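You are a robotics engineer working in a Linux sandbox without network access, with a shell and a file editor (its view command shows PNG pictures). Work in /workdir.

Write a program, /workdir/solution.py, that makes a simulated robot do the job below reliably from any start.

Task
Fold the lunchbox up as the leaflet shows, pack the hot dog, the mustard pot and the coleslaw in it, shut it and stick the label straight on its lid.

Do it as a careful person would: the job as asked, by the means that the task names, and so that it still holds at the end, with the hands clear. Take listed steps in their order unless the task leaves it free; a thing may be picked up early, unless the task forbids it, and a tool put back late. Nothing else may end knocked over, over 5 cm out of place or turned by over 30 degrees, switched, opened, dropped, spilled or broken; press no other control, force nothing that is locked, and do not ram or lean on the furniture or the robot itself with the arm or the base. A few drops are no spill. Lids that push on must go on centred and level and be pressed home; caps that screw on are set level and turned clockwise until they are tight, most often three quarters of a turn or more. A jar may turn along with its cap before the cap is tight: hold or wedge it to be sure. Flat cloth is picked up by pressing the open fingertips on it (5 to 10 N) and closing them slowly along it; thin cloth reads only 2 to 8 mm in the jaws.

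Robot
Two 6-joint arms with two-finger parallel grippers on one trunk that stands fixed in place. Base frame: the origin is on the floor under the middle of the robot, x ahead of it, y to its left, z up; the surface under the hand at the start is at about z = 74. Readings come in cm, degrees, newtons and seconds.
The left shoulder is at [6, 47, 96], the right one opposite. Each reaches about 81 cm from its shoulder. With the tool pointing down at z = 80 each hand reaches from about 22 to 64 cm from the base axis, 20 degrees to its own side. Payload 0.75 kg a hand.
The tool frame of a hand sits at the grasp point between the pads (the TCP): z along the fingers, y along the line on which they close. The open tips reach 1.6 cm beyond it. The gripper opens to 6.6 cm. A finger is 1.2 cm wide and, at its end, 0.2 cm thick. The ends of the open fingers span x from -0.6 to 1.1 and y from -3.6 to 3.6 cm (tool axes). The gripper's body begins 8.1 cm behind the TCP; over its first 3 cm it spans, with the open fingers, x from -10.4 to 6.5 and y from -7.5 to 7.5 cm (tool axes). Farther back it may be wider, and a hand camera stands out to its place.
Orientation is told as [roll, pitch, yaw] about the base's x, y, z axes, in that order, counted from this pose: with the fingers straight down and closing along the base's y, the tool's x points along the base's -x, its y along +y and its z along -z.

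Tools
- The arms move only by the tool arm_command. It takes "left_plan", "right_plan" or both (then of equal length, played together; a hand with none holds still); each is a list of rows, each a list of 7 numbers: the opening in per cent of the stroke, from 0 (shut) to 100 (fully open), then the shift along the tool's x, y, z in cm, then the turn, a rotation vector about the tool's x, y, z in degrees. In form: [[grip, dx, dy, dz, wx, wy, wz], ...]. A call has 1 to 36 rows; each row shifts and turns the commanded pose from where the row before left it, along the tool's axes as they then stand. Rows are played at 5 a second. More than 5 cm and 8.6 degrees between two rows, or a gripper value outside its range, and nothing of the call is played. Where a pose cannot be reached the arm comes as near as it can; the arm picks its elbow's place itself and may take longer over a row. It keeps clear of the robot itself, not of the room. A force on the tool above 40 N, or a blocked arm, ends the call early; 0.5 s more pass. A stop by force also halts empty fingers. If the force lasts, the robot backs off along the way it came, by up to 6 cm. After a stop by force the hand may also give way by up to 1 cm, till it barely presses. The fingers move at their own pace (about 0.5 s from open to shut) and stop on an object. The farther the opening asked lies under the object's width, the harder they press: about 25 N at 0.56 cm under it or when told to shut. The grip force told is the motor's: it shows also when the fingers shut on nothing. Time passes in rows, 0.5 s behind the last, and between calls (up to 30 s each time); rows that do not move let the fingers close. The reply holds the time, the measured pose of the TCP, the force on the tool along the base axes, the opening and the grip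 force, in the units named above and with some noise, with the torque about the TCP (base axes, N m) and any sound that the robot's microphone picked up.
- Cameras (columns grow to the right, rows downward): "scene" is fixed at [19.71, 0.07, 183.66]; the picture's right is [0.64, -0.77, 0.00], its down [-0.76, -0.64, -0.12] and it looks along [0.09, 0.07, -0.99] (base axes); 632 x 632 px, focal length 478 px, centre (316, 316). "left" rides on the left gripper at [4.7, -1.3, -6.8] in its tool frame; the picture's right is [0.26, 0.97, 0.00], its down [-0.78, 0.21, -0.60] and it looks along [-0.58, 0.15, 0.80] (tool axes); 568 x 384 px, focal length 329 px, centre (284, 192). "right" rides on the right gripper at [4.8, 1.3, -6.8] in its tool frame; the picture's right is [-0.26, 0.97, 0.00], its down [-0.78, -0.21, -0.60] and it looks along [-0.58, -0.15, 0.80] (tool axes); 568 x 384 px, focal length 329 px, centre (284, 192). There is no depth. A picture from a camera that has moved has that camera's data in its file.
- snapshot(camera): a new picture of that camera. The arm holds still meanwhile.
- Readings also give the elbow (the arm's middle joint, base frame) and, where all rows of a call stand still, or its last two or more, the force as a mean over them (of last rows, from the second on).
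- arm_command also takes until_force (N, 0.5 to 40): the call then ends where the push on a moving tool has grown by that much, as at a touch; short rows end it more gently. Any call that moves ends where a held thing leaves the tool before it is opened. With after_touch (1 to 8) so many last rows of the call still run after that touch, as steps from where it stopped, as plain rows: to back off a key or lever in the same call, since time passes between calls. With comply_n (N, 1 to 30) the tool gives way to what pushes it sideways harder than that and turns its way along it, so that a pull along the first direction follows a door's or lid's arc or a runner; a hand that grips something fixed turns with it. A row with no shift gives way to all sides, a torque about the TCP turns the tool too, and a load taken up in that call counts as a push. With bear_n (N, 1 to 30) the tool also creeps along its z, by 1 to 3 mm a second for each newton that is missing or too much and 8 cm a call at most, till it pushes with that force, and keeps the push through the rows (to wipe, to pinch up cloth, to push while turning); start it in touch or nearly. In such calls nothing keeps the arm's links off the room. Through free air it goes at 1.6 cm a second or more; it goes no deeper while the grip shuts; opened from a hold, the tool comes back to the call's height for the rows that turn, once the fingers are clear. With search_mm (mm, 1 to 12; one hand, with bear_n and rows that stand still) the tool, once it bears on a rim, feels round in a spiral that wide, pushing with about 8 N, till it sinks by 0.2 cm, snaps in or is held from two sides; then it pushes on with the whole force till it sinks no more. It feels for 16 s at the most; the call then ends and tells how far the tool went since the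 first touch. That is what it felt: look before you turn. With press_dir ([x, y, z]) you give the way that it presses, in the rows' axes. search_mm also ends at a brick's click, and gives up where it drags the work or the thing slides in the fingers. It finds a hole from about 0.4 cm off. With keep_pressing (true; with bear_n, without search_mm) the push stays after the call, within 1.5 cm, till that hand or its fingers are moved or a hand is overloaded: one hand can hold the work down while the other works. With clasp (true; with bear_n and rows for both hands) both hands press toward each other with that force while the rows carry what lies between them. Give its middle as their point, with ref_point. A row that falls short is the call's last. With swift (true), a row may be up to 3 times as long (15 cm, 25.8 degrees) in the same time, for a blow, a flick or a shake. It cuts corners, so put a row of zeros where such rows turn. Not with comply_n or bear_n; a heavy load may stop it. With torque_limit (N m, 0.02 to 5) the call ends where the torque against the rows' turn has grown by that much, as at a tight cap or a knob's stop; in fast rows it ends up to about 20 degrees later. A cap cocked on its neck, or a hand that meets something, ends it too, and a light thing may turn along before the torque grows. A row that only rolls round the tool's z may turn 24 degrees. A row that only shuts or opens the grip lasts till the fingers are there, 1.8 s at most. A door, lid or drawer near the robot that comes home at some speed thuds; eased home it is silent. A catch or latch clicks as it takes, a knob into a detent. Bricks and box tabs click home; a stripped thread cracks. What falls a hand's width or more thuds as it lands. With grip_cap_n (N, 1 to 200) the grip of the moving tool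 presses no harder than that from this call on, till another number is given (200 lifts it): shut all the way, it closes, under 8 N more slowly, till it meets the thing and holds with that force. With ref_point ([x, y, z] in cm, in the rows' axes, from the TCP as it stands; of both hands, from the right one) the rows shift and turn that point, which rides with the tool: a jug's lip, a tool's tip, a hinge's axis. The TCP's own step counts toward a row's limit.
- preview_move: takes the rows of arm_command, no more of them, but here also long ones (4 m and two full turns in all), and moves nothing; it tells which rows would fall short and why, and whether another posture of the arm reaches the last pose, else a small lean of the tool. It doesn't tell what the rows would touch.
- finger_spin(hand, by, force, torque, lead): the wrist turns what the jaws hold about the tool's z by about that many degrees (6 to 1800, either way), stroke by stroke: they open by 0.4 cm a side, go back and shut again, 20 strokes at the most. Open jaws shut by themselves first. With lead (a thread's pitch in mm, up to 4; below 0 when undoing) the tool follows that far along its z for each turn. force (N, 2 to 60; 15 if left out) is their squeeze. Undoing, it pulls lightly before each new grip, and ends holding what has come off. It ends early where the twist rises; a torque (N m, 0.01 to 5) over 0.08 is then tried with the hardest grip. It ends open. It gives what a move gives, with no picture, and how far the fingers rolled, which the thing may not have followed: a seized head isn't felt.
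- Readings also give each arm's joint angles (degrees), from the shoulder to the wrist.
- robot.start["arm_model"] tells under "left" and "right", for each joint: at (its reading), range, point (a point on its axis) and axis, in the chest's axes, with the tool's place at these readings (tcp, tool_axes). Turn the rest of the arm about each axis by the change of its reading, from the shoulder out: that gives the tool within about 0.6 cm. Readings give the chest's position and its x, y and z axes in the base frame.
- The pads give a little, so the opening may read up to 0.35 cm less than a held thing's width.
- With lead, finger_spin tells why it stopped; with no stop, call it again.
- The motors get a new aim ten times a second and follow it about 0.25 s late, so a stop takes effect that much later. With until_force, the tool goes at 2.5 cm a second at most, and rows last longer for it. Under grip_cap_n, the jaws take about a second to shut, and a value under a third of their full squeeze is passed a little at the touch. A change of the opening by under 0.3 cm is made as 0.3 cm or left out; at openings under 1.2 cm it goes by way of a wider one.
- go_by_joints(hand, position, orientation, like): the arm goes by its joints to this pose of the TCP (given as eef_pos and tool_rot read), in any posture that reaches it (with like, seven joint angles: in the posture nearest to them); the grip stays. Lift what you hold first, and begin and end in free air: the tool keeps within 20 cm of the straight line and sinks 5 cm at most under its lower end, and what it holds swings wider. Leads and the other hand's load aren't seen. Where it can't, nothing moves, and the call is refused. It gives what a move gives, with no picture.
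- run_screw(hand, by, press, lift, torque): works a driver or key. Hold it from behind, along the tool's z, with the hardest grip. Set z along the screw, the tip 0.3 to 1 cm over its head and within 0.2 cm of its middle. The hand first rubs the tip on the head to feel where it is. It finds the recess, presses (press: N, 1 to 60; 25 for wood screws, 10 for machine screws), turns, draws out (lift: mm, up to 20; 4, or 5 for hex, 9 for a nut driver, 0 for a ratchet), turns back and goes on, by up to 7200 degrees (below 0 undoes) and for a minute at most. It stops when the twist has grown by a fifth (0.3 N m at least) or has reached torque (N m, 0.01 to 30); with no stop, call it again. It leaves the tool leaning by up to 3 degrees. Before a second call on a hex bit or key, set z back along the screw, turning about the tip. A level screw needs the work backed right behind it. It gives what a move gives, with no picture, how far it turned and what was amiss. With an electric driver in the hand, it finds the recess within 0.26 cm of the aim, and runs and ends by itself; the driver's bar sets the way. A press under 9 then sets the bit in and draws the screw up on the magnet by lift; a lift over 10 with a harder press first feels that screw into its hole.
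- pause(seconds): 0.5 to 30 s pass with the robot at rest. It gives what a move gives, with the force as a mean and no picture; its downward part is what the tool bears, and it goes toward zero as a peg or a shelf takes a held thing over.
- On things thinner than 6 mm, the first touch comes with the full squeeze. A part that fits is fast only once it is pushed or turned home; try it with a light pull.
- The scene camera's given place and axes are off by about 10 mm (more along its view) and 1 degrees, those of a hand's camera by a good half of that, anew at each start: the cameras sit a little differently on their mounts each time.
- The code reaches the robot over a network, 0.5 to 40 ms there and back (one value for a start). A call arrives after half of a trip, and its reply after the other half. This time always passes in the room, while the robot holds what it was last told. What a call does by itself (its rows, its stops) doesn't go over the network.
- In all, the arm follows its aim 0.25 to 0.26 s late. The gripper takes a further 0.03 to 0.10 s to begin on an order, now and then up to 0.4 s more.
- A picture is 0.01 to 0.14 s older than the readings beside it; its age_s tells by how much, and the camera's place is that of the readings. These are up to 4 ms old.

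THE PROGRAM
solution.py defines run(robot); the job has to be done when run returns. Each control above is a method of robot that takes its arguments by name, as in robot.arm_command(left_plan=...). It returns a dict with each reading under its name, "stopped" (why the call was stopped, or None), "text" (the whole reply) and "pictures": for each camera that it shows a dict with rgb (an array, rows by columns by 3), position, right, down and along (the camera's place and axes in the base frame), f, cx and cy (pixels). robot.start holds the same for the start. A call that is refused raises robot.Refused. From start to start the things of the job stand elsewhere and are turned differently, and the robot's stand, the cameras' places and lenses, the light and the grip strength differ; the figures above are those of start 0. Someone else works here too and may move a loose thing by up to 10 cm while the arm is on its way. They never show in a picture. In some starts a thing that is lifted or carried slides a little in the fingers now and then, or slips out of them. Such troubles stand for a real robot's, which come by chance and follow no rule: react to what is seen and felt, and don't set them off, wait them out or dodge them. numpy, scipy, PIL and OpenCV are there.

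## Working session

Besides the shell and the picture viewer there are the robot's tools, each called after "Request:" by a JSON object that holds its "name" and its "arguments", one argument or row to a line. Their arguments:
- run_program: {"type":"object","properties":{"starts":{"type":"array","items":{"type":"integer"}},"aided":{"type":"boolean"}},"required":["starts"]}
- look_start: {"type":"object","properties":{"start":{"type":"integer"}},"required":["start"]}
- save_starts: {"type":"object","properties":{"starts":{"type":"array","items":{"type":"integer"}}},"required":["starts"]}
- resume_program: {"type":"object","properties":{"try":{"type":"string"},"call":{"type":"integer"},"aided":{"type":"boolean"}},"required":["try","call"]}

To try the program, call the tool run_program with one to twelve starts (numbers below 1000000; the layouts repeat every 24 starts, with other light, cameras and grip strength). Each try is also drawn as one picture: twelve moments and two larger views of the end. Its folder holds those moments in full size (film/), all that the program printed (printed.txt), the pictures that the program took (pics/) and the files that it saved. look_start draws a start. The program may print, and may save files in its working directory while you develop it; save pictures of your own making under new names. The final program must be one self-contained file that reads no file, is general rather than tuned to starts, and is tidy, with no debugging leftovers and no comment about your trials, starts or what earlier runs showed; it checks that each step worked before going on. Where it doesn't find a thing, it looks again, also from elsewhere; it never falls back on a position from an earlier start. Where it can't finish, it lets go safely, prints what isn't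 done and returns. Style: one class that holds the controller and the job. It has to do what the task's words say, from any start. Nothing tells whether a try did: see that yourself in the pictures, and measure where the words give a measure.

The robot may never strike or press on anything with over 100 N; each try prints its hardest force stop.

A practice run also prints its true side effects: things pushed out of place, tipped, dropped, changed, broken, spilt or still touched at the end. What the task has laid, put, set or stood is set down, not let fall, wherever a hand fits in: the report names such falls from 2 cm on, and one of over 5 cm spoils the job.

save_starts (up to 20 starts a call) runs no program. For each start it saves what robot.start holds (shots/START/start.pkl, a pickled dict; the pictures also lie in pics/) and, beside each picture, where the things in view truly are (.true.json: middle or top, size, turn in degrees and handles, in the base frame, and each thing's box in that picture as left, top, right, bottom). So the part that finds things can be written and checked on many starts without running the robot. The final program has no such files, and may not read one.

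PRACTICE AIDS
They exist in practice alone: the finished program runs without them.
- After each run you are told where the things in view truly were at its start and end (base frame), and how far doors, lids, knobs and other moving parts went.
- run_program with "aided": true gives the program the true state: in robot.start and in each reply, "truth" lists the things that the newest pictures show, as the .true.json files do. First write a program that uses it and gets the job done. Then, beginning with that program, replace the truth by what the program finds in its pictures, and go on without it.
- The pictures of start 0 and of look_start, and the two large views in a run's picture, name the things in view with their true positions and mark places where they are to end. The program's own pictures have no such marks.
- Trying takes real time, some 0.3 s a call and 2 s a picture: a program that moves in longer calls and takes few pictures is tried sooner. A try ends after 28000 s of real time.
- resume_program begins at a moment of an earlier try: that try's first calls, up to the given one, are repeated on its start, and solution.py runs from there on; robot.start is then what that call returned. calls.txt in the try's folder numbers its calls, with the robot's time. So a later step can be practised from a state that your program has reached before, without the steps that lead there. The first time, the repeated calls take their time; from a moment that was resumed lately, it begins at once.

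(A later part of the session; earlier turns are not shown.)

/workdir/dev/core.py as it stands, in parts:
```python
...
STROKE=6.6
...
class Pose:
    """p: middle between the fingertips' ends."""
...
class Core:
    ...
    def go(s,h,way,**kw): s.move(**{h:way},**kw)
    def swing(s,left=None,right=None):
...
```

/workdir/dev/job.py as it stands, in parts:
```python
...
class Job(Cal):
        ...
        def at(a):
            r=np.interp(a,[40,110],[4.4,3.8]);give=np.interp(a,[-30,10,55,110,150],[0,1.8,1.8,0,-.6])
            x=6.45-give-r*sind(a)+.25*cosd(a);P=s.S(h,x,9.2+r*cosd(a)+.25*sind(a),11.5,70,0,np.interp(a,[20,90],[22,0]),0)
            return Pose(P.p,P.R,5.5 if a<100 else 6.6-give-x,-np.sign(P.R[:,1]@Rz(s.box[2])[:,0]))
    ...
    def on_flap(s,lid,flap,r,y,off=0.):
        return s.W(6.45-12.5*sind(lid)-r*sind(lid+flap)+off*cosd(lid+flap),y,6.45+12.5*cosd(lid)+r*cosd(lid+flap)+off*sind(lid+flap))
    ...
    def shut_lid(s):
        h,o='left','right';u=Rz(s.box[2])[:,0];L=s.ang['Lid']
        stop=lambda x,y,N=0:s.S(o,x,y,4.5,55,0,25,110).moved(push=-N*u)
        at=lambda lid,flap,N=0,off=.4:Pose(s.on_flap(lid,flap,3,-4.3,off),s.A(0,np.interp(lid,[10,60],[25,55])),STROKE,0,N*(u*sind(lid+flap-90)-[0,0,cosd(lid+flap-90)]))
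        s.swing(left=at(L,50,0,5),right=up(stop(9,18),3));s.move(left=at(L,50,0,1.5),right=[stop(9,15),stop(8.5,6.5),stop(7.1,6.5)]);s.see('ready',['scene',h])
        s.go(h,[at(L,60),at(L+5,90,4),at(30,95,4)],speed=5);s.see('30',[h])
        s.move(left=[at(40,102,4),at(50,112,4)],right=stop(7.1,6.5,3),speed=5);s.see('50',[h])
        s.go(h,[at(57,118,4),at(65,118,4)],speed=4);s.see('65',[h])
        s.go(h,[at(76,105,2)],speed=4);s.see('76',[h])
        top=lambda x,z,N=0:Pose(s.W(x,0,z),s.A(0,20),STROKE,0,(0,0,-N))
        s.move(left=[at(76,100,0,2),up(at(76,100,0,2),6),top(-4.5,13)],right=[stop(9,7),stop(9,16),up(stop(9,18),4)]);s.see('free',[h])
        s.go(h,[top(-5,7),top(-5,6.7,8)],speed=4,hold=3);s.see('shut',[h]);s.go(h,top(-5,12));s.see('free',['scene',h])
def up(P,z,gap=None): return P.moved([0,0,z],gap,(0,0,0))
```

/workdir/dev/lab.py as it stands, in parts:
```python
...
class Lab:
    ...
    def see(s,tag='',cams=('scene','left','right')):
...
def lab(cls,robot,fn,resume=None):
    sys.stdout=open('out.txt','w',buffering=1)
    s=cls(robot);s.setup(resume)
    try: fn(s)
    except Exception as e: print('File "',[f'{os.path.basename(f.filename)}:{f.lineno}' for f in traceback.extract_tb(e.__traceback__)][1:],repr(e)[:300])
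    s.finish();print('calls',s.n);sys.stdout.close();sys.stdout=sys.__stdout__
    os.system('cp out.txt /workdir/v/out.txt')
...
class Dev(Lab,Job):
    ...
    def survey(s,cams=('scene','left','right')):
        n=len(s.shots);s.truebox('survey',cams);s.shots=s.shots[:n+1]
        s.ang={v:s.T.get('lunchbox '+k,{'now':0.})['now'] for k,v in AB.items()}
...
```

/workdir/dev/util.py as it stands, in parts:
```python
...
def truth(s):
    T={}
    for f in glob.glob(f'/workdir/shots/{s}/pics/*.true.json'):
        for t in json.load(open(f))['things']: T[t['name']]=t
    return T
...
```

View /workdir/v/see.png

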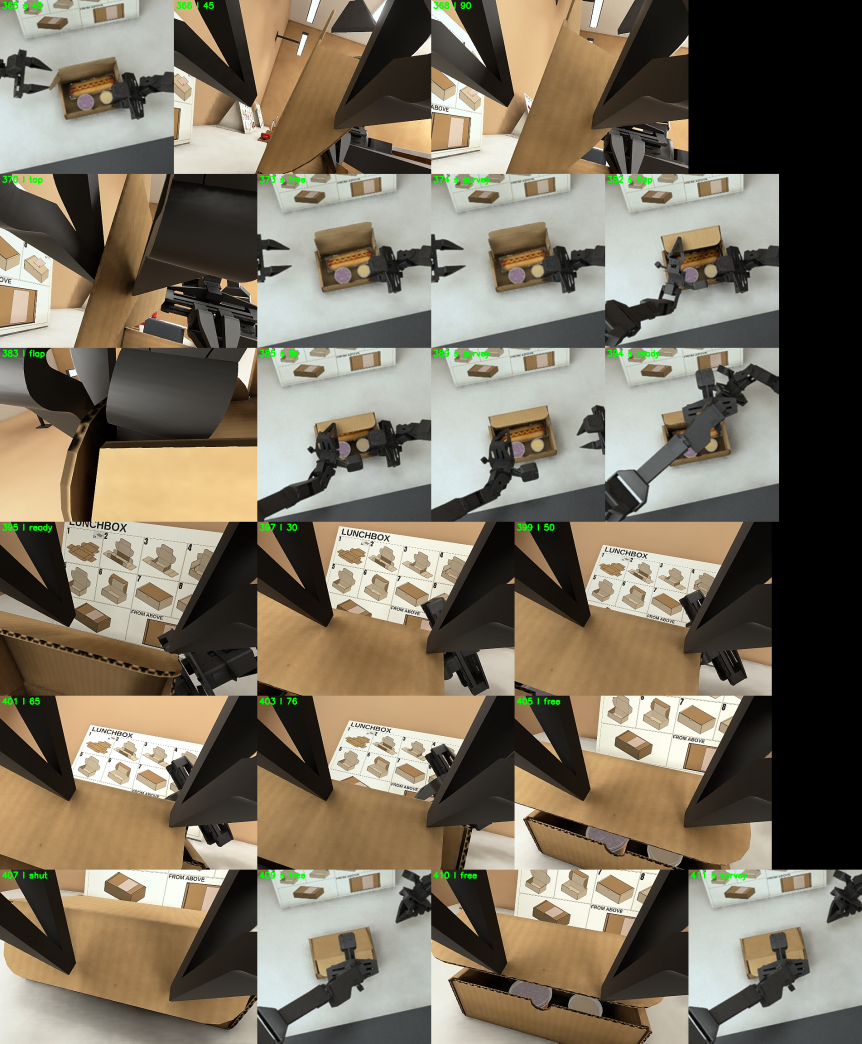

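```bash
cd /workdir && python3 - <<'E'
t=open('dev/job.py').read()
t=t.replace("s.on_flap(lid,flap,3,-4.3,off)","s.on_flap(lid,flap,4.5,-3.7,off)")
t=t.replace("[at(L,60),at(L+5,90,4),at(30,95,4)]","[at(L,60),at(L+5,95,4),at(25,105,4)]").replace("[at(40,102,4),at(50,112,4)]","[at(35,112,4),at(48,122,4)]").replace("[at(57,118,4),at(65,118,4)]","[at(54,124,4),at(60,124,4)]").replace("s.go(h,[at(76,105,2)],speed=4)","s.go(h,[at(68,118,4)],speed=4)")
t=t.replace("[at(76,100,0,2),up(at(76,100,0,2),6),top(-4.5,13)]","[at(66,100,0,2),up(at(66,100,0,2),7),top(-4,14)]")
open('dev/job.py','w').write(t)
E
cat > solution.py <<'E'
import sys; sys.path.insert(0,'/workdir/dev')
from lab import *
def exp(s):
    s.shut_lid();s.survey()
    L=s.T['label'];c=np.array(L['centre'])+np.r_[s.shift[:2],0];az=L['yaw']+90;u=Rz(az)[:,0]
    for tilt,d,z in((10,3,12),(50,12,5),(70,10,.3)):
        s.swing(right=Pose(c-u*d+[0,0,z],aim(az,tilt,90),STROKE));s.see('label',['right'])
    print(L,s.T['label feeder'])
def run(robot): lab(Dev,robot,exp,('075_start5',391))
E
python3 dev/dry.py 5 | grep -v "lI\|rW"; python3 - <<'E'
import sys; sys.path.insert(0,'/workdir/dev')
from util import *
for k in range(24):
    T=truth(k);L=T.get('label');print(k,L and (L['centre'][:2],L['yaw']+90),end='; ')
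print(L)
E
```

```text
  CLEAR[393] right/f-1/hot dog=1.0
  CLEAR[406] left/d405/T=0.0
  CLEAR[408] left/d405/T=0.0
  CLEAR[416] right/f-1/plate=0.3
  CLEAR[420] right/f-1/plate=0.0 right/rail/plate=0.0 right/d405/plate=0.0 right/motor/plate=0.0
dry ok, 47 s, calls 421
0 ([28.7, -30.3], 29.0); 1 ([41.7, -33.7], 11.0); 2 ([34.7, -28.6], -36.0); 3 ([34.1, -27.2], 7.0); 4 ([43.4, -35.1], 0.0); 5 ([31.0, -33.8], -21.0); 6 ([33.7, -33.0], -8.0); 7 ([45.8, -31.7], 24.0); 8 ([33.4, -28.8], -32.0); 9 ([29.4, -25.2], -4.0); 10 ([42.4, -34.1], 6.0); 11 ([39.1, -30.0], -26.0); 12 ([45.4, -36.0], 36.0); 13 ([33.5, -29.1], 24.0); 14 ([43.5, -25.8], 5.0); 15 ([27.6, -27.0], -13.0); 16 ([35.9, -30.5], -33.0); 17 ([43.9, -35.9], 36.0); 18 ([24.2, -28.7], -1.0); 19 ([42.9, -35.5], 29.0); 20 ([36.8, -27.8], 24.0); 21 ([35.1, -35.0], 16.0); 22 ([33.1, -30.3], -22.0); 23 ([38.6, -28.7], 19.0); {'name': 'label', 'centre': [38.6, -28.7, 81.5], 'size': [7.6, 11.4, 0.0], 'yaw': -71.0, 'tilt': 0, 'foot_top_z': [81.4, 81.6]}
```

```bash
cd /workdir && cat > solution.py <<'E'
import sys; sys.path.insert(0,'/workdir/dev')
from lab import *
def exp(s):
    s.shut_lid();s.survey()
    L=s.T['label'];c=np.array(L['centre'])+np.r_[s.shift[:2],0];az=L['yaw']+90;u=Rz(az)[:,0];v=Rz(az)[:,1]
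    for a,tilt,d,y,z in((90,55,3,-11,4),(45,40,7,-5,7),(0,15,6,0,9)):
        s.swing(right=Pose(c-u*d+v*y+[0,0,z],aim(az+a,tilt,0),STROKE));s.see('label',['right'])
    print(L,s.T['label feeder'])
def run(robot): lab(Dev,robot,exp,('075_start5',391))
E
sed -i 's/    for a,tilt/    s.go("right",up(s.goal["right"],10))\n    for a,tilt/' solution.py; python3 dev/dry.py 5 | grep -v "lI\|rW"
```

```text
  CLEAR[393] right/f-1/hot dog=1.0
  CLEAR[406] left/d405/T=0.0
  CLEAR[408] left/d405/T=0.0
  CLEAR[417] right/f+1/plate=0.0 right/f-1/plate=0.0
dry ok, 39 s, calls 420
```

```bash
cd /workdir && sed -i 's/(45,40,7,-5,7)/(60,40,5,-5,8)/;s/(90,55,3,-11,4)/(100,55,1,-11,5)/' solution.py; python3 dev/dry.py 5 | grep -v "lI\|rW"
```

```text
  CLEAR[393] right/f-1/hot dog=1.0
  CLEAR[406] left/d405/T=0.0
  CLEAR[408] left/d405/T=0.0
dry ok, 36 s, calls 420
```

Request:
{"name": "resume_program", "arguments": {
  "try": "075_start5",
  "call": 391,
  "aided": true
}}

```text
start 5: the program ran to its end; ended at 702 s after 29 calls; force stops 0; side effects: none; picture: runs/076_start5/film.png
truly, at the start (base frame, cm): lunchbox middle [28.4, 3.4, 74.1], turned -85.0 degrees; hot dog middle [28.0, 33.9, 75.8], turned -180.0 degrees; lunchbox inside top [28.8, 3.4, 74.3], turned -85.0 degrees; mustard pot middle [44.0, 47.1, 75.3], turned 131.0 degrees; coleslaw middle [42.8, 35.3, 75.7], turned 57.0 degrees; label middle [31.0, -33.8, 81.5], turned -111.0 degrees; lunchbox right outer wall middle [29.6, -10.1, 74.1], turned to 0.0 degrees (shut 90.0, open 0.0); lunchbox front wall middle [18.9, 2.6, 74.1], turned to 0.0 degrees (shut 90.0, open 0.0); lunchbox back wall middle [37.9, 4.2, 74.1], turned to -0.0 degrees (shut 90.0, open 0.0); lunchbox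 right wall top middle [29.9, -13.5, 74.1], turned to 0.0 degrees (shut 90.0, open 0.0); lunchbox right front ear middle [20.1, -10.2, 74.1], turned to -0.0 degrees (shut 90.0, open 0.0); lunchbox right back ear middle [38.9, -8.6, 74.1], turned to 0.0 degrees (shut 90.0, open 0.0); lunchbox left inner wall middle [26.6, 23.7, 74.1], turned to 0.0 degrees (shut 90.0, open 0.0); lunchbox right inner wall middle [30.2, -16.9, 74.1], turned to 0.0 degrees (shut 90.0, open 0.0); lunchbox left back ear middle [36.7, 17.0, 74.1], turned to 0.0 degrees (shut 90.0, open 0.0); lunchbox left wall top middle [26.9, 20.3, 74.1], turned to 0.0 degrees (shut 90.0, open 0.0)
truly, at the end (base frame, cm): lunchbox middle [38.3, 4.3, 74.1], turned -93.0 degrees; hot dog middle [41.0, 3.4, 76.1], turned -91.0 degrees; lunchbox inside top [38.7, 4.3, 74.3], turned -93.0 degrees; mustard pot middle [35.7, -0.1, 75.6], turned 97.0 degrees; coleslaw middle [35.8, 7.1, 76.0], turned 27.0 degrees; label middle [31.0, -33.8, 81.5], turned -111.0 degrees; lunchbox tuck flap middle [38.2, 4.3, 92.8], turned to 63.2 degrees (shut 90.0, open 0.0); lunchbox lid middle [42.8, 4.1, 86.4], turned to 16.5 degrees (shut 90.0, open 0.0); lunchbox front wall middle [31.9, 4.7, 77.3], turned to 89.7 degrees (shut 90.0, open 0.0); lunchbox right lid wing middle [40.0, -4.9, 85.9], turned to 92.3 degrees (shut 90.0, open 0.0); lunchbox left lid wing middle [41.1, 13.2, 85.9], turned to 95.4 degrees (shut 90.0, open 0.0); lunchbox right wall top middle [37.7, -5.7, 80.5], turned to 83.4 degrees (shut 90.0, open 0.0); lunchbox left wall top middle [38.9, 14.3, 80.5], turned to 81.9 degrees (shut 90.0, open 0.0); lunchbox right inner wall middle [37.7, -5.3, 77.4], turned to 95.9 degrees (shut 90.0, open 0.0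); lunchbox right outer wall middle [37.7, -6.0, 77.3], turned to 89.6 degrees (shut 90.0, open 0.0); lunchbox left front ear middle [35.4, 14.5, 77.2], turned to 89.6 degrees (shut 90.0, open 0.0)
truly, parts that move: lunchbox right outer wall turns from 90 (shut) to 0 (open) degrees: 0 at the start, 0 to 89.6 on the way, 89.6 at the end; lunchbox front wall turns from 90 (shut) to 0 (open) degrees: 0 at the start, 0 to 90.9 on the way, 89.7 at the end; lunchbox back wall turns from 90 (shut) to 0 (open) degrees: -0 at the start, -0 to 91.2 on the way, 90.6 at the end; lunchbox right wall top turns from 90 (shut) to 0 (open) degrees: 0 at the start, 0 to 83.4 on the way, 83.4 at the end; lunchbox right front ear turns from 90 (shut) to 0 (open) degrees: -0 at the start, -0 to 89.6 on the way, 89.6 at the end; lunchbox right back ear turns from 90 (shut) to 0 (open) degrees: 0 at the start, 0 to 89.6 on the way, 89.6 at the end; lunchbox left inner wall turns from 90 (shut) to 0 (open) degrees: 0 at the start, 0 to 97.5 on the way, 97.4 at the end; lunchbox right inner wall turns from 90 (shut) to 0 (open) degrees: 0 at the start, 0 to 96 on the way, 95.9 at the end
```

```bash
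grep -v CLEAR /workdir/v/out.txt
```

```text
[392] 669.9 L(4.5 -3.7 25.4) e(0 -0 -2) F(-13 19 -8) g6.6 R(9.0 -18.1 7.4) e(-0 -1 -1) F(-15 -5 3) g0.0
[393] 671.9 L(2.4 -3.7 22.6) e(-1 -0 -1) F(12 -21 4) g6.6 R(7.0 -6.5 4.3) e(-1 0 -2) F(18 11 -8) g0.0
  SEE[395] ready: 38.9 4.4 74.1 y-1 t0 B=90.6 Lid=2.9 rFE=89.6
[396] 674.6 L(-2.5 -3.8 15.7) e(0 -1 5) F(4 -16 3) g6.6
  SEE[397] 30: 38.9 4.4 74.1 y-1 t0 Lid=29.4 T=95.8
[398] 676.4 L(-3.9 -3.7 10.5) e(1 -0 1) F(-1 -5 6) g6.6 R(7.0 -6.4 4.4) e(-1 1 -1) F(17 8 -7) g0.0
  SEE[399] 50: 38.9 4.4 74.1 y-1 t0 Lid=41.1 T=122
[400] 678.0 L(-4.1 -3.3 8.1) e(4 4 -1) F(2 -1 4) g6.6
  SEE[401] 65: 38.8 4.4 74.1 y-2 t0 Lid=18.2 T=63.2
[402] 679.1 L(-4.6 -3.3 6.5) e(4 4 -1) F(1 -3 4) g6.6
  SEE[403] 76: 38.8 4.4 74.1 y-2 t0 
[404] 682.6 L(-4.1 -0.2 13.9) e(-1 -2 -1) F(-7 13 -2) g6.6 R(8.9 -18.0 8.4) e(-1 -0 -1) F(16 6 -7) g0.0
  SEE[405] free: 38.3 4.3 74.1 y-3 t0 Lid=15.8
[406] 686.0 L(-5.4 0.4 5.4) e(-4 4 -13) F(2 -3 4) g6.6
  SEE[407] shut: 38.3 4.3 74.1 y-3 t0 
[408] 687.3 L(-5.1 -0.1 12.1) e(-1 -1 1) F(-0 2 -8) g6.6
  SEE[410] free: 38.3 4.3 74.1 y-3 t0 lFE=89.6
  SEE[413] survey: 38.3 4.3 74.1 y-3 t0 
  box [38.25  4.57 -3.43] moved [-0.62 -0.08 -2.83]
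[414] 689.1 R(10.5 -17.5 18.5) e(0 -1 0) F(-3 0 -7) g0.0
[415] 693.8 R(-9.4 -48.6 12.5) e(-1 0 0) F(7 -6 -5) g6.6
  SEE[416] label: 38.3 4.3 74.1 y-3 t0 
[417] 697.6 R(-11.4 -41.7 15.5) e(-2 0 0) F(8 1 4) g6.6
  SEE[418] label: 38.3 4.3 74.1 y-3 t0 
[419] 701.6 R(-10.9 -36.6 16.6) e(-1 1 1) F(-5 -7 -4) g6.6
  SEE[420] label: 38.3 4.3 74.1 y-3 t0 
{'name': 'label', 'centre': [31.0, -33.8, 81.5], 'size': [7.6, 11.4, 0.0], 'yaw': -111.0, 'tilt': 0, 'foot_top_z': [81.4, 81.6]} {'name': 'label feeder', 'centre': [33.5, -34.7, 77.7], 'size': [12.0, 11.8, 7.5], 'yaw': -111.0, 'tilt': 0, 'foot_top_z': [74.0, 81.5]}
calls 420
```

View /workdir/v/see.png

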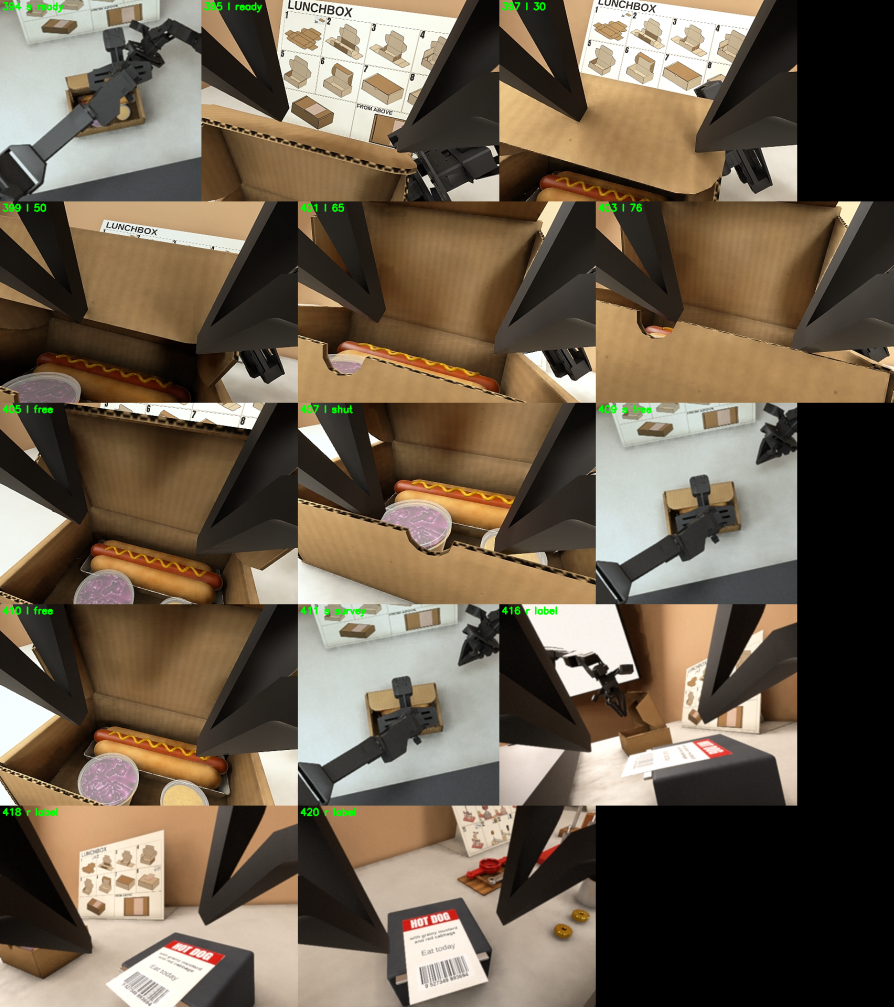

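```bash
cd /workdir; wc -l dev/*.py; cat solution.py; cat dev/core.py dev/geo.py
```

```text
   35 dev/base0.py
   60 dev/cal.py
  107 dev/core.py
   31 dev/dry.py
   63 dev/flat.py
   82 dev/geo.py
  229 dev/job.py
  179 dev/job_old.py
   47 dev/kin.py
  110 dev/lab.py
   25 dev/opt.py
   13 dev/t1.py
   17 dev/t2.py
   10 dev/t3.py
   29 dev/t4.py
   34 dev/t5.py
   21 dev/t6.py
   15 dev/t7.py
   14 dev/t8.py
   16 dev/t9.py
   41 dev/util.py
   85 dev/vis.py
 1263 total
import sys; sys.path.insert(0,'/workdir/dev')
from lab import *
def exp(s):
    s.shut_lid();s.survey()
    L=s.T['label'];c=np.array(L['centre'])+np.r_[s.shift[:2],0];az=L['yaw']+90;u=Rz(az)[:,0];v=Rz(az)[:,1]
    s.go("right",up(s.goal["right"],10))
    for a,tilt,d,y,z in((100,55,1,-11,5),(60,40,5,-5,8),(0,15,6,0,9)):
        s.swing(right=Pose(c-u*d+v*y+[0,0,z],aim(az+a,tilt,0),STROKE));s.see('label',['right'])
    print(L,s.T['label feeder'])
def run(robot): lab(Dev,robot,exp,('075_start5',391))
import re
import numpy as np
from kin import *
HANDS=('left','right')
SIDE={'left':1,'right':-1}
TABLE=74.0
TIP=np.array([0.4,0,1.6])
STROKE=6.6
def unit(v):
    v=np.asarray(v,float);return v/np.linalg.norm(v)
class Pose:
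    """p: middle between the fingertips' ends."""
    def __init__(s,p,R,gap=0.,finger=0,push=(0,0,0)):
        s.R=R;s.gap=gap;s.p=np.asarray(p,float)-finger*R[:,1]*(gap/2+.1);s.push=np.asarray(push,float)
    def moved(s,d=(0,0,0),gap=None,push=None):
        return Pose(s.p+d,s.R,s.gap if gap is None else gap,0,s.push if push is None else push)
    def toward(s,o,t):
        w=Rot.from_matrix(s.R.T@o.R).as_rotvec()
        return Pose(s.p+(o.p-s.p)*t,s.R@Rot.from_rotvec(w*t).as_matrix(),s.gap+(o.gap-s.gap)*t,0,s.push+(o.push-s.push)*t)
    def tip(s,finger): return s.p+finger*s.R[:,1]*(s.gap/2+.1)
class Unreachable(Exception): pass
class Stopped(Exception): pass
SOFT=np.array([.3,.25,.18,.5,.6,1.0])   # deg per Nm
class Core:
    def __init__(s,robot):
        s.robot=robot;s.last=robot.start
        s.off={h:np.zeros(6) for h in HANDS}
        s.cmd={h:s.joints(h) for h in HANDS}
        s.want={h:s.joints(h) for h in HANDS}
        s.lead={h:np.zeros(6) for h in HANDS}
        s.bias={h:np.zeros(6) for h in HANDS}
        s.goal={h:s.pose(h) for h in HANDS}
    def call(s,name,**kw):
        r=getattr(s.robot,name)(**kw)
        if 'left_eef_pos' in r: s.last=r
        return r
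    def joints(s,h):
        q=qa(h,s.last[h+'_joint angles']);p,R=fk(h,q)
        return q+np.r_[np.degrees(np.linalg.lstsq(jac(h,q)[:3,:3],s.last[h+'_eef_pos']-p,rcond=.05)[0]),0,0,0]
    def pose(s,h):
        p,R=fk(h,s.joints(h)+s.off[h]);return Pose(p+R@TIP,R,s.last[h+'_finger_gap'])
    def solve(s,h,P):
        a=ik(h,P.p-P.R@TIP,P.R)
        if a is not None and a[4]<10+s.off[h][4]:
            a[4]=10+s.off[h][4];R=fk(h,a)[1];a=ik(h,P.p-R@TIP,R)
        if a is None or a[2]<25: raise Unreachable(f'{h} far {P.p}')
        a=a-s.off[h]
        if np.any(a<LIM[:,0]+3) or np.any(a>LIM[:,1]-3): raise Unreachable(f'{h} limit {P.p} {a}')
        return a
    def drive(s,h,P):
        a=s.solve(h,P);g=grav(h,a)
        band=np.array([.17,.55+.08*abs(g[1]),.45+.035*abs(g[2]),.2,.3,.2]);sag=np.array([0,.22+.14*g[1],.12*g[2],.15*g[3],.3*g[4]-.1,0])
        s.lead[h]=np.clip(s.lead[h]+(a-s.want[h])*12,-1,1);s.want[h]=a
        return a+s.lead[h]*band-sag+s.bias[h]+SOFT*(jac(h,a)[:3].T@P.push)/100
    def sync(s,h,P):
        a=s.drive(h,P);p,R=fk(h,a)
        q=a*[-1,1,1,-1,1,-1] if h=='left' else a
        s.cmd[h]=a;s.goal[h]=P.moved(gap=s.goal[h].gap)
        s.call('go_by_joints',hand=h,position=p.tolist(),orientation=torpy(R).tolist(),like=np.insert(q,2,0).tolist())
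    def play(s,tracks,**kw):
        n=max(map(len,tracks.values()))
        for k in range(0,n,36):
            plans={}
            for h,tr in tracks.items():
                rows=[]
                for i in range(k,min(n,k+36)):
                    P=tr[min(i,len(tr)-1)];a=s.drive(h,P);p0,R0_=fk(h,s.cmd[h]);p1,R1=fk(h,a)
                    over=max(np.linalg.norm(p1-p0)/4.8,np.degrees(Rot.from_matrix(R0_.T@R1).magnitude())/8.3)
                    if over>1: a=s.cmd[h]+(a-s.cmd[h])/over;p1,R1=fk(h,a)
                    rows.append([float(np.clip(P.gap/STROKE*100,0,100)),*(R0_.T@(p1-p0)).tolist(),*Rot.from_matrix(R0_.T@R1).as_rotvec(degrees=True).tolist()])
                    s.cmd[h]=a;s.goal[h]=P
                plans[h+'_plan']=rows
            r=s.call('arm_command',**plans,**kw)
            if r['stopped'] and 'left the tool' in r['stopped']:
                i=k+int(re.search(r'row (\d+)',r['stopped']).group(1))-1
                for h in HANDS: s.sync(h,tracks[h][min(i,len(tracks[h])-1)] if h in tracks else s.goal[h])
                return s.play({h:tr[min(i,len(tr)-1):] for h,tr in tracks.items()},**kw)
            if r['stopped'] or 'out of reach' in r['text']:
                s.rebase(*tracks);raise Stopped(r['stopped'] or 'reach')
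    def rebase(s,*hands):
        for h in hands:
            s.cmd[h]=s.joints(h);s.want[h]=s.joints(h);s.lead[h]=np.zeros(6);s.goal[h]=s.pose(h).moved(gap=s.goal[h].gap)
    def move(s,speed=12.,hold=0,left=None,right=None,**kw):
        ways={h:(w if isinstance(w,list) else [w]) for h,w in(('left',left),('right',right)) if w is not None}
        tracks={h:[] for h in ways};at={h:s.goal[h] for h in ways}
        for k in range(max(map(len,ways.values()))):
            to={h:w[min(k,len(w)-1)] for h,w in ways.items()}
            n=max(int(np.ceil(max(np.linalg.norm(to[h].p-at[h].p)/(speed*.2),np.degrees(Rot.from_matrix(at[h].R.T@to[h].R).magnitude())/4.8,np.linalg.norm(to[h].push-at[h].push)/5,1e-6))) for h in ways)
            for h in ways: tracks[h]+=[at[h].toward(to[h],(i+1)/n) for i in range(n)]
            at=to
        for h in ways: tracks[h]+=[at[h]]*hold
        s.play(tracks,**kw)
    def go(s,h,way,**kw): s.move(**{h:way},**kw)
    def swing(s,left=None,right=None):
        tracks={}
        for h,P in(('left',left),('right',right)):
            if P is None: continue
            a0=s.solve(h,s.goal[h])+s.off[h];a1=s.solve(h,P)+s.off[h]
            F=[fk(h,a0+(a1-a0)*t) for t in np.linspace(0,1,11)]
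            n=int(np.ceil(10*max(max(np.linalg.norm(p1-p0)/3,np.degrees(Rot.from_matrix(Ra.T@Rb).magnitude())/5) for (p0,Ra),(p1,Rb) in zip(F,F[1:]))))+1
            tracks[h]=[Pose(p+R@TIP,R,P.gap) for p,R in(fk(h,a0+(a1-a0)*t) for t in np.linspace(0,1,n+1)[1:])]
        s.play(tracks)
    def trim(s,*hands):
        for h in hands: s.bias[h]=np.clip(s.bias[h]+(s.want[h]-s.joints(h))*.8,-1,1)
    def W(s,x,y,z=0.):
        return Rz(s.box[2])@[x,y,z]+[s.box[0],s.box[1],TABLE]
    def A(s,az,tilt,roll=0): return aim(az+s.box[2],tilt,roll)
from core import *
from scipy.spatial import ConvexHull
import itertools
def cub(x,y,z): return np.array(list(itertools.product(x,y,z)),float)
def hand_parts(h,gap):
    """convex parts in tool frame (TCP origin)"""
    o={}
    f=np.vstack([cub((-.1,.9),(0,.2),(1.6,)),cub((-1.9,2.4),(.3,2.7),(-4.3,)),cub((-2.8,2.6),(0,4.0),(-7.3,)),cub((-2.8,2.0),(0,4.2),(-8.5,))])
    for k in(1,-1): o['f%+d'%k]=(f+[0,gap/2,0])*[1,k,1]
    o['rail']=cub((-3.2,2.6),(-7.5,7.5),(-8.3,-11.5))
    o['motor']=cub((-3.2,3.2),(-4,4),(-11.5,-15.5))
    o['wrist']=cub((-2.5,2.5),(-2.5,2.5),(-15.5,-22))
    o['d405']=cub((-2.1,2.1),(-2.1,2.1),(-1.5,1.3))@Ry(25).T+[-8.0,0,-11.0]
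    o['neck']=cub((-6.5,-3),(-1.3,1.3),(-11.5,-13.5))
    o['cam']=cub((4.2,6.5),(-1.1-1.4*SIDE[h],1.1-1.4*SIDE[h]),(-6.5,-9.5))
    return o
def hand_world(h,P):
    t=P.p-P.R@TIP
    return {k:v@P.R.T+t for k,v in hand_parts(h,max(P.gap,0)).items()}
def edges(V):
    H=ConvexHull(V);E={}
    for s,e in zip(H.simplices,H.equations):
        for a,b in itertools.combinations(sorted(s),2): E.setdefault((a,b),[]).append(e[:3])
    return [k for k,v in E.items() if v[0]@v[1]<.999]

from scipy.optimize import nnls
def hull_dist(A,B):
    D=(A[:,None]-B[None]).reshape(-1,3)
    w,_=nnls(np.vstack([D.T,np.full(len(D),100.)]),[0,0,0,100.],maxiter=2000);return np.linalg.norm(w@D)
def mir(P): return [(x,-y) for x,y in P][::-1]
def sym(P): return P+mir(P)
PANELS={'base':(None,None,None,sym([(6.4,10.32),(-6.4,10.32)])),
 'F':('base',(-6.4,0),(0,1),sym([(-6.4,10),(-12.7,10)])),
 'B':('base',(6.4,0),(0,-1),sym([(12.7,10),(6.4,10)])),
 'Lid':('B',(12.7,0),(0,-1),sym([(25.2,9.2),(12.7,9.2)])),
 'T':('Lid',(25.2,0),(0,-1),sym([(30.9,6.5),(30.25,8.05),(28.7,8.7),(25.2,8.7)]))}
for k,sg in(('l',1),('r',-1)):
    m=(lambda P:P) if sg>0 else mir
    PANELS[k+'FE']=('F',(0,10*sg),(sg,0),m([(-6.7,10),(-6.9,15.9),(-11,15.9),(-12.3,13.4),(-12.5,10)]))
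    PANELS[k+'BE']=('B',(0,10*sg),(sg,0),m([(12.5,10),(12.3,13.4),(11,15.9),(6.9,15.9),(6.7,10)]))
    PANELS[k+'O']=('base',(0,10.32*sg),(sg,0),m([(6.5,10.32),(6.5,16.62),(-6.5,16.62),(-6.5,10.32)]))
    PANELS[k+'T']=(k+'O',(0,16.62*sg),(sg,0),m([(6.2,16.62),(6.2,17.32),(-6.2,17.32),(-6.2,16.62)]))
    PANELS[k+'I']=(k+'T',(0,17.32*sg),(sg,0),m([(6.15,17.32),(5.85,23.4),(-5.85,23.4),(-6.15,17.32)]))
    PANELS[k+'W']=('Lid',(0,9.2*sg),(sg,0),m([(24.5,9.2),(22.7,14.55),(18.6,14.55),(16.27,13.35),(13.96,11.34),(13,9.2)]))
def frames(box,ang):
    A=Rz(box[2]);Q=Ry(-ang.get('base',0));pv=np.array([-6.4,0,0])
    F={'base':(A@Q,np.array([box[0],box[1],TABLE+.15])+A@(pv-Q@pv))}
    for n,(par,pv,ax,_) in PANELS.items():
        if par:
            R,t=F[par];Q=Rot.from_rotvec(np.r_[ax,0]*ang.get(n,0.),degrees=True).as_matrix();pv=np.r_[pv,0]
            F[n]=(R@Q,t+R@(pv-Q@pv))
    return F
def box_world(box,ang):
    return {n:np.array([[x,y,z] for z in(-.13,.13) for x,y in PANELS[n][3]])@R.T+t for n,(R,t) in frames(box,ang).items()}
def room(T):
    o={'plate':cub((-20,18),(-66,66),(81,83.5)),'leaflet':np.vstack([cub((63,75),(-16,28),(74,)),cub((74,75),(-16,28),(100,))])}
    for n in('hot dog','mustard pot','coleslaw','label'):
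        if n in T:
            t=T[n];o[n]=cub(*[(-a/2-.01,a/2+.01) for a in t['size']])@Rz(t['yaw']).T+t['centre']
    t=T['label'];o['feeder']=cub((-6,6),(-3.3,8.5),(-7.5,0))@Rz(t['yaw']).T+t['centre']
    return o
def nearest(A,B,lim=3):
    o=[]
    for a,U in A.items():
        for b,V in B.items():
            if np.all(U.min(0)-V.max(0)<lim) and np.all(V.min(0)-U.max(0)<lim):
                d=hull_dist(U,V)
                if d<lim:o.append((round(float(d),1),a,b))
    return sorted(o)
def render(groups,az,el,c,size=44,n=440):
    import cv2
    V=Rz(az)@Ry(el);f=V[:,0];r=-V[:,1];d=-V[:,2];im=np.full((n,n,3),235,np.uint8);Z=np.full((n,n),1e9);yy,xx=np.mgrid[:n,:n]
    for G,col in groups:
        for name,P in G.items():
            Q=(P-c)@np.c_[r,d,f];Q[:,:2]=Q[:,:2]*n/size+n/2;H=ConvexHull(P)
            for sx,e in zip(H.simplices,H.equations):
                if e[:3]@f>-1e-3: continue
                m=cv2.fillConvexPoly(np.zeros((n,n),np.uint8),np.round(Q[sx,:2]).astype(np.int32),1)>0
                k=np.linalg.lstsq(np.c_[Q[sx,:2],np.ones(3)],Q[sx,2],rcond=None)[0];z=np.clip(k[0]*xx+k[1]*yy+k[2],Q[sx,2].min(),Q[sx,2].max());m&=z<Z
                Z[m]=z[m];im[m]=np.array(col)*(.65+.35*e[:3]@unit([-.5,.3,.8]))
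    im[(abs(np.gradient(np.minimum(Z,99))[0])>.6)|(abs(np.gradient(np.minimum(Z,99))[1])>.6)]=40
    return im
```

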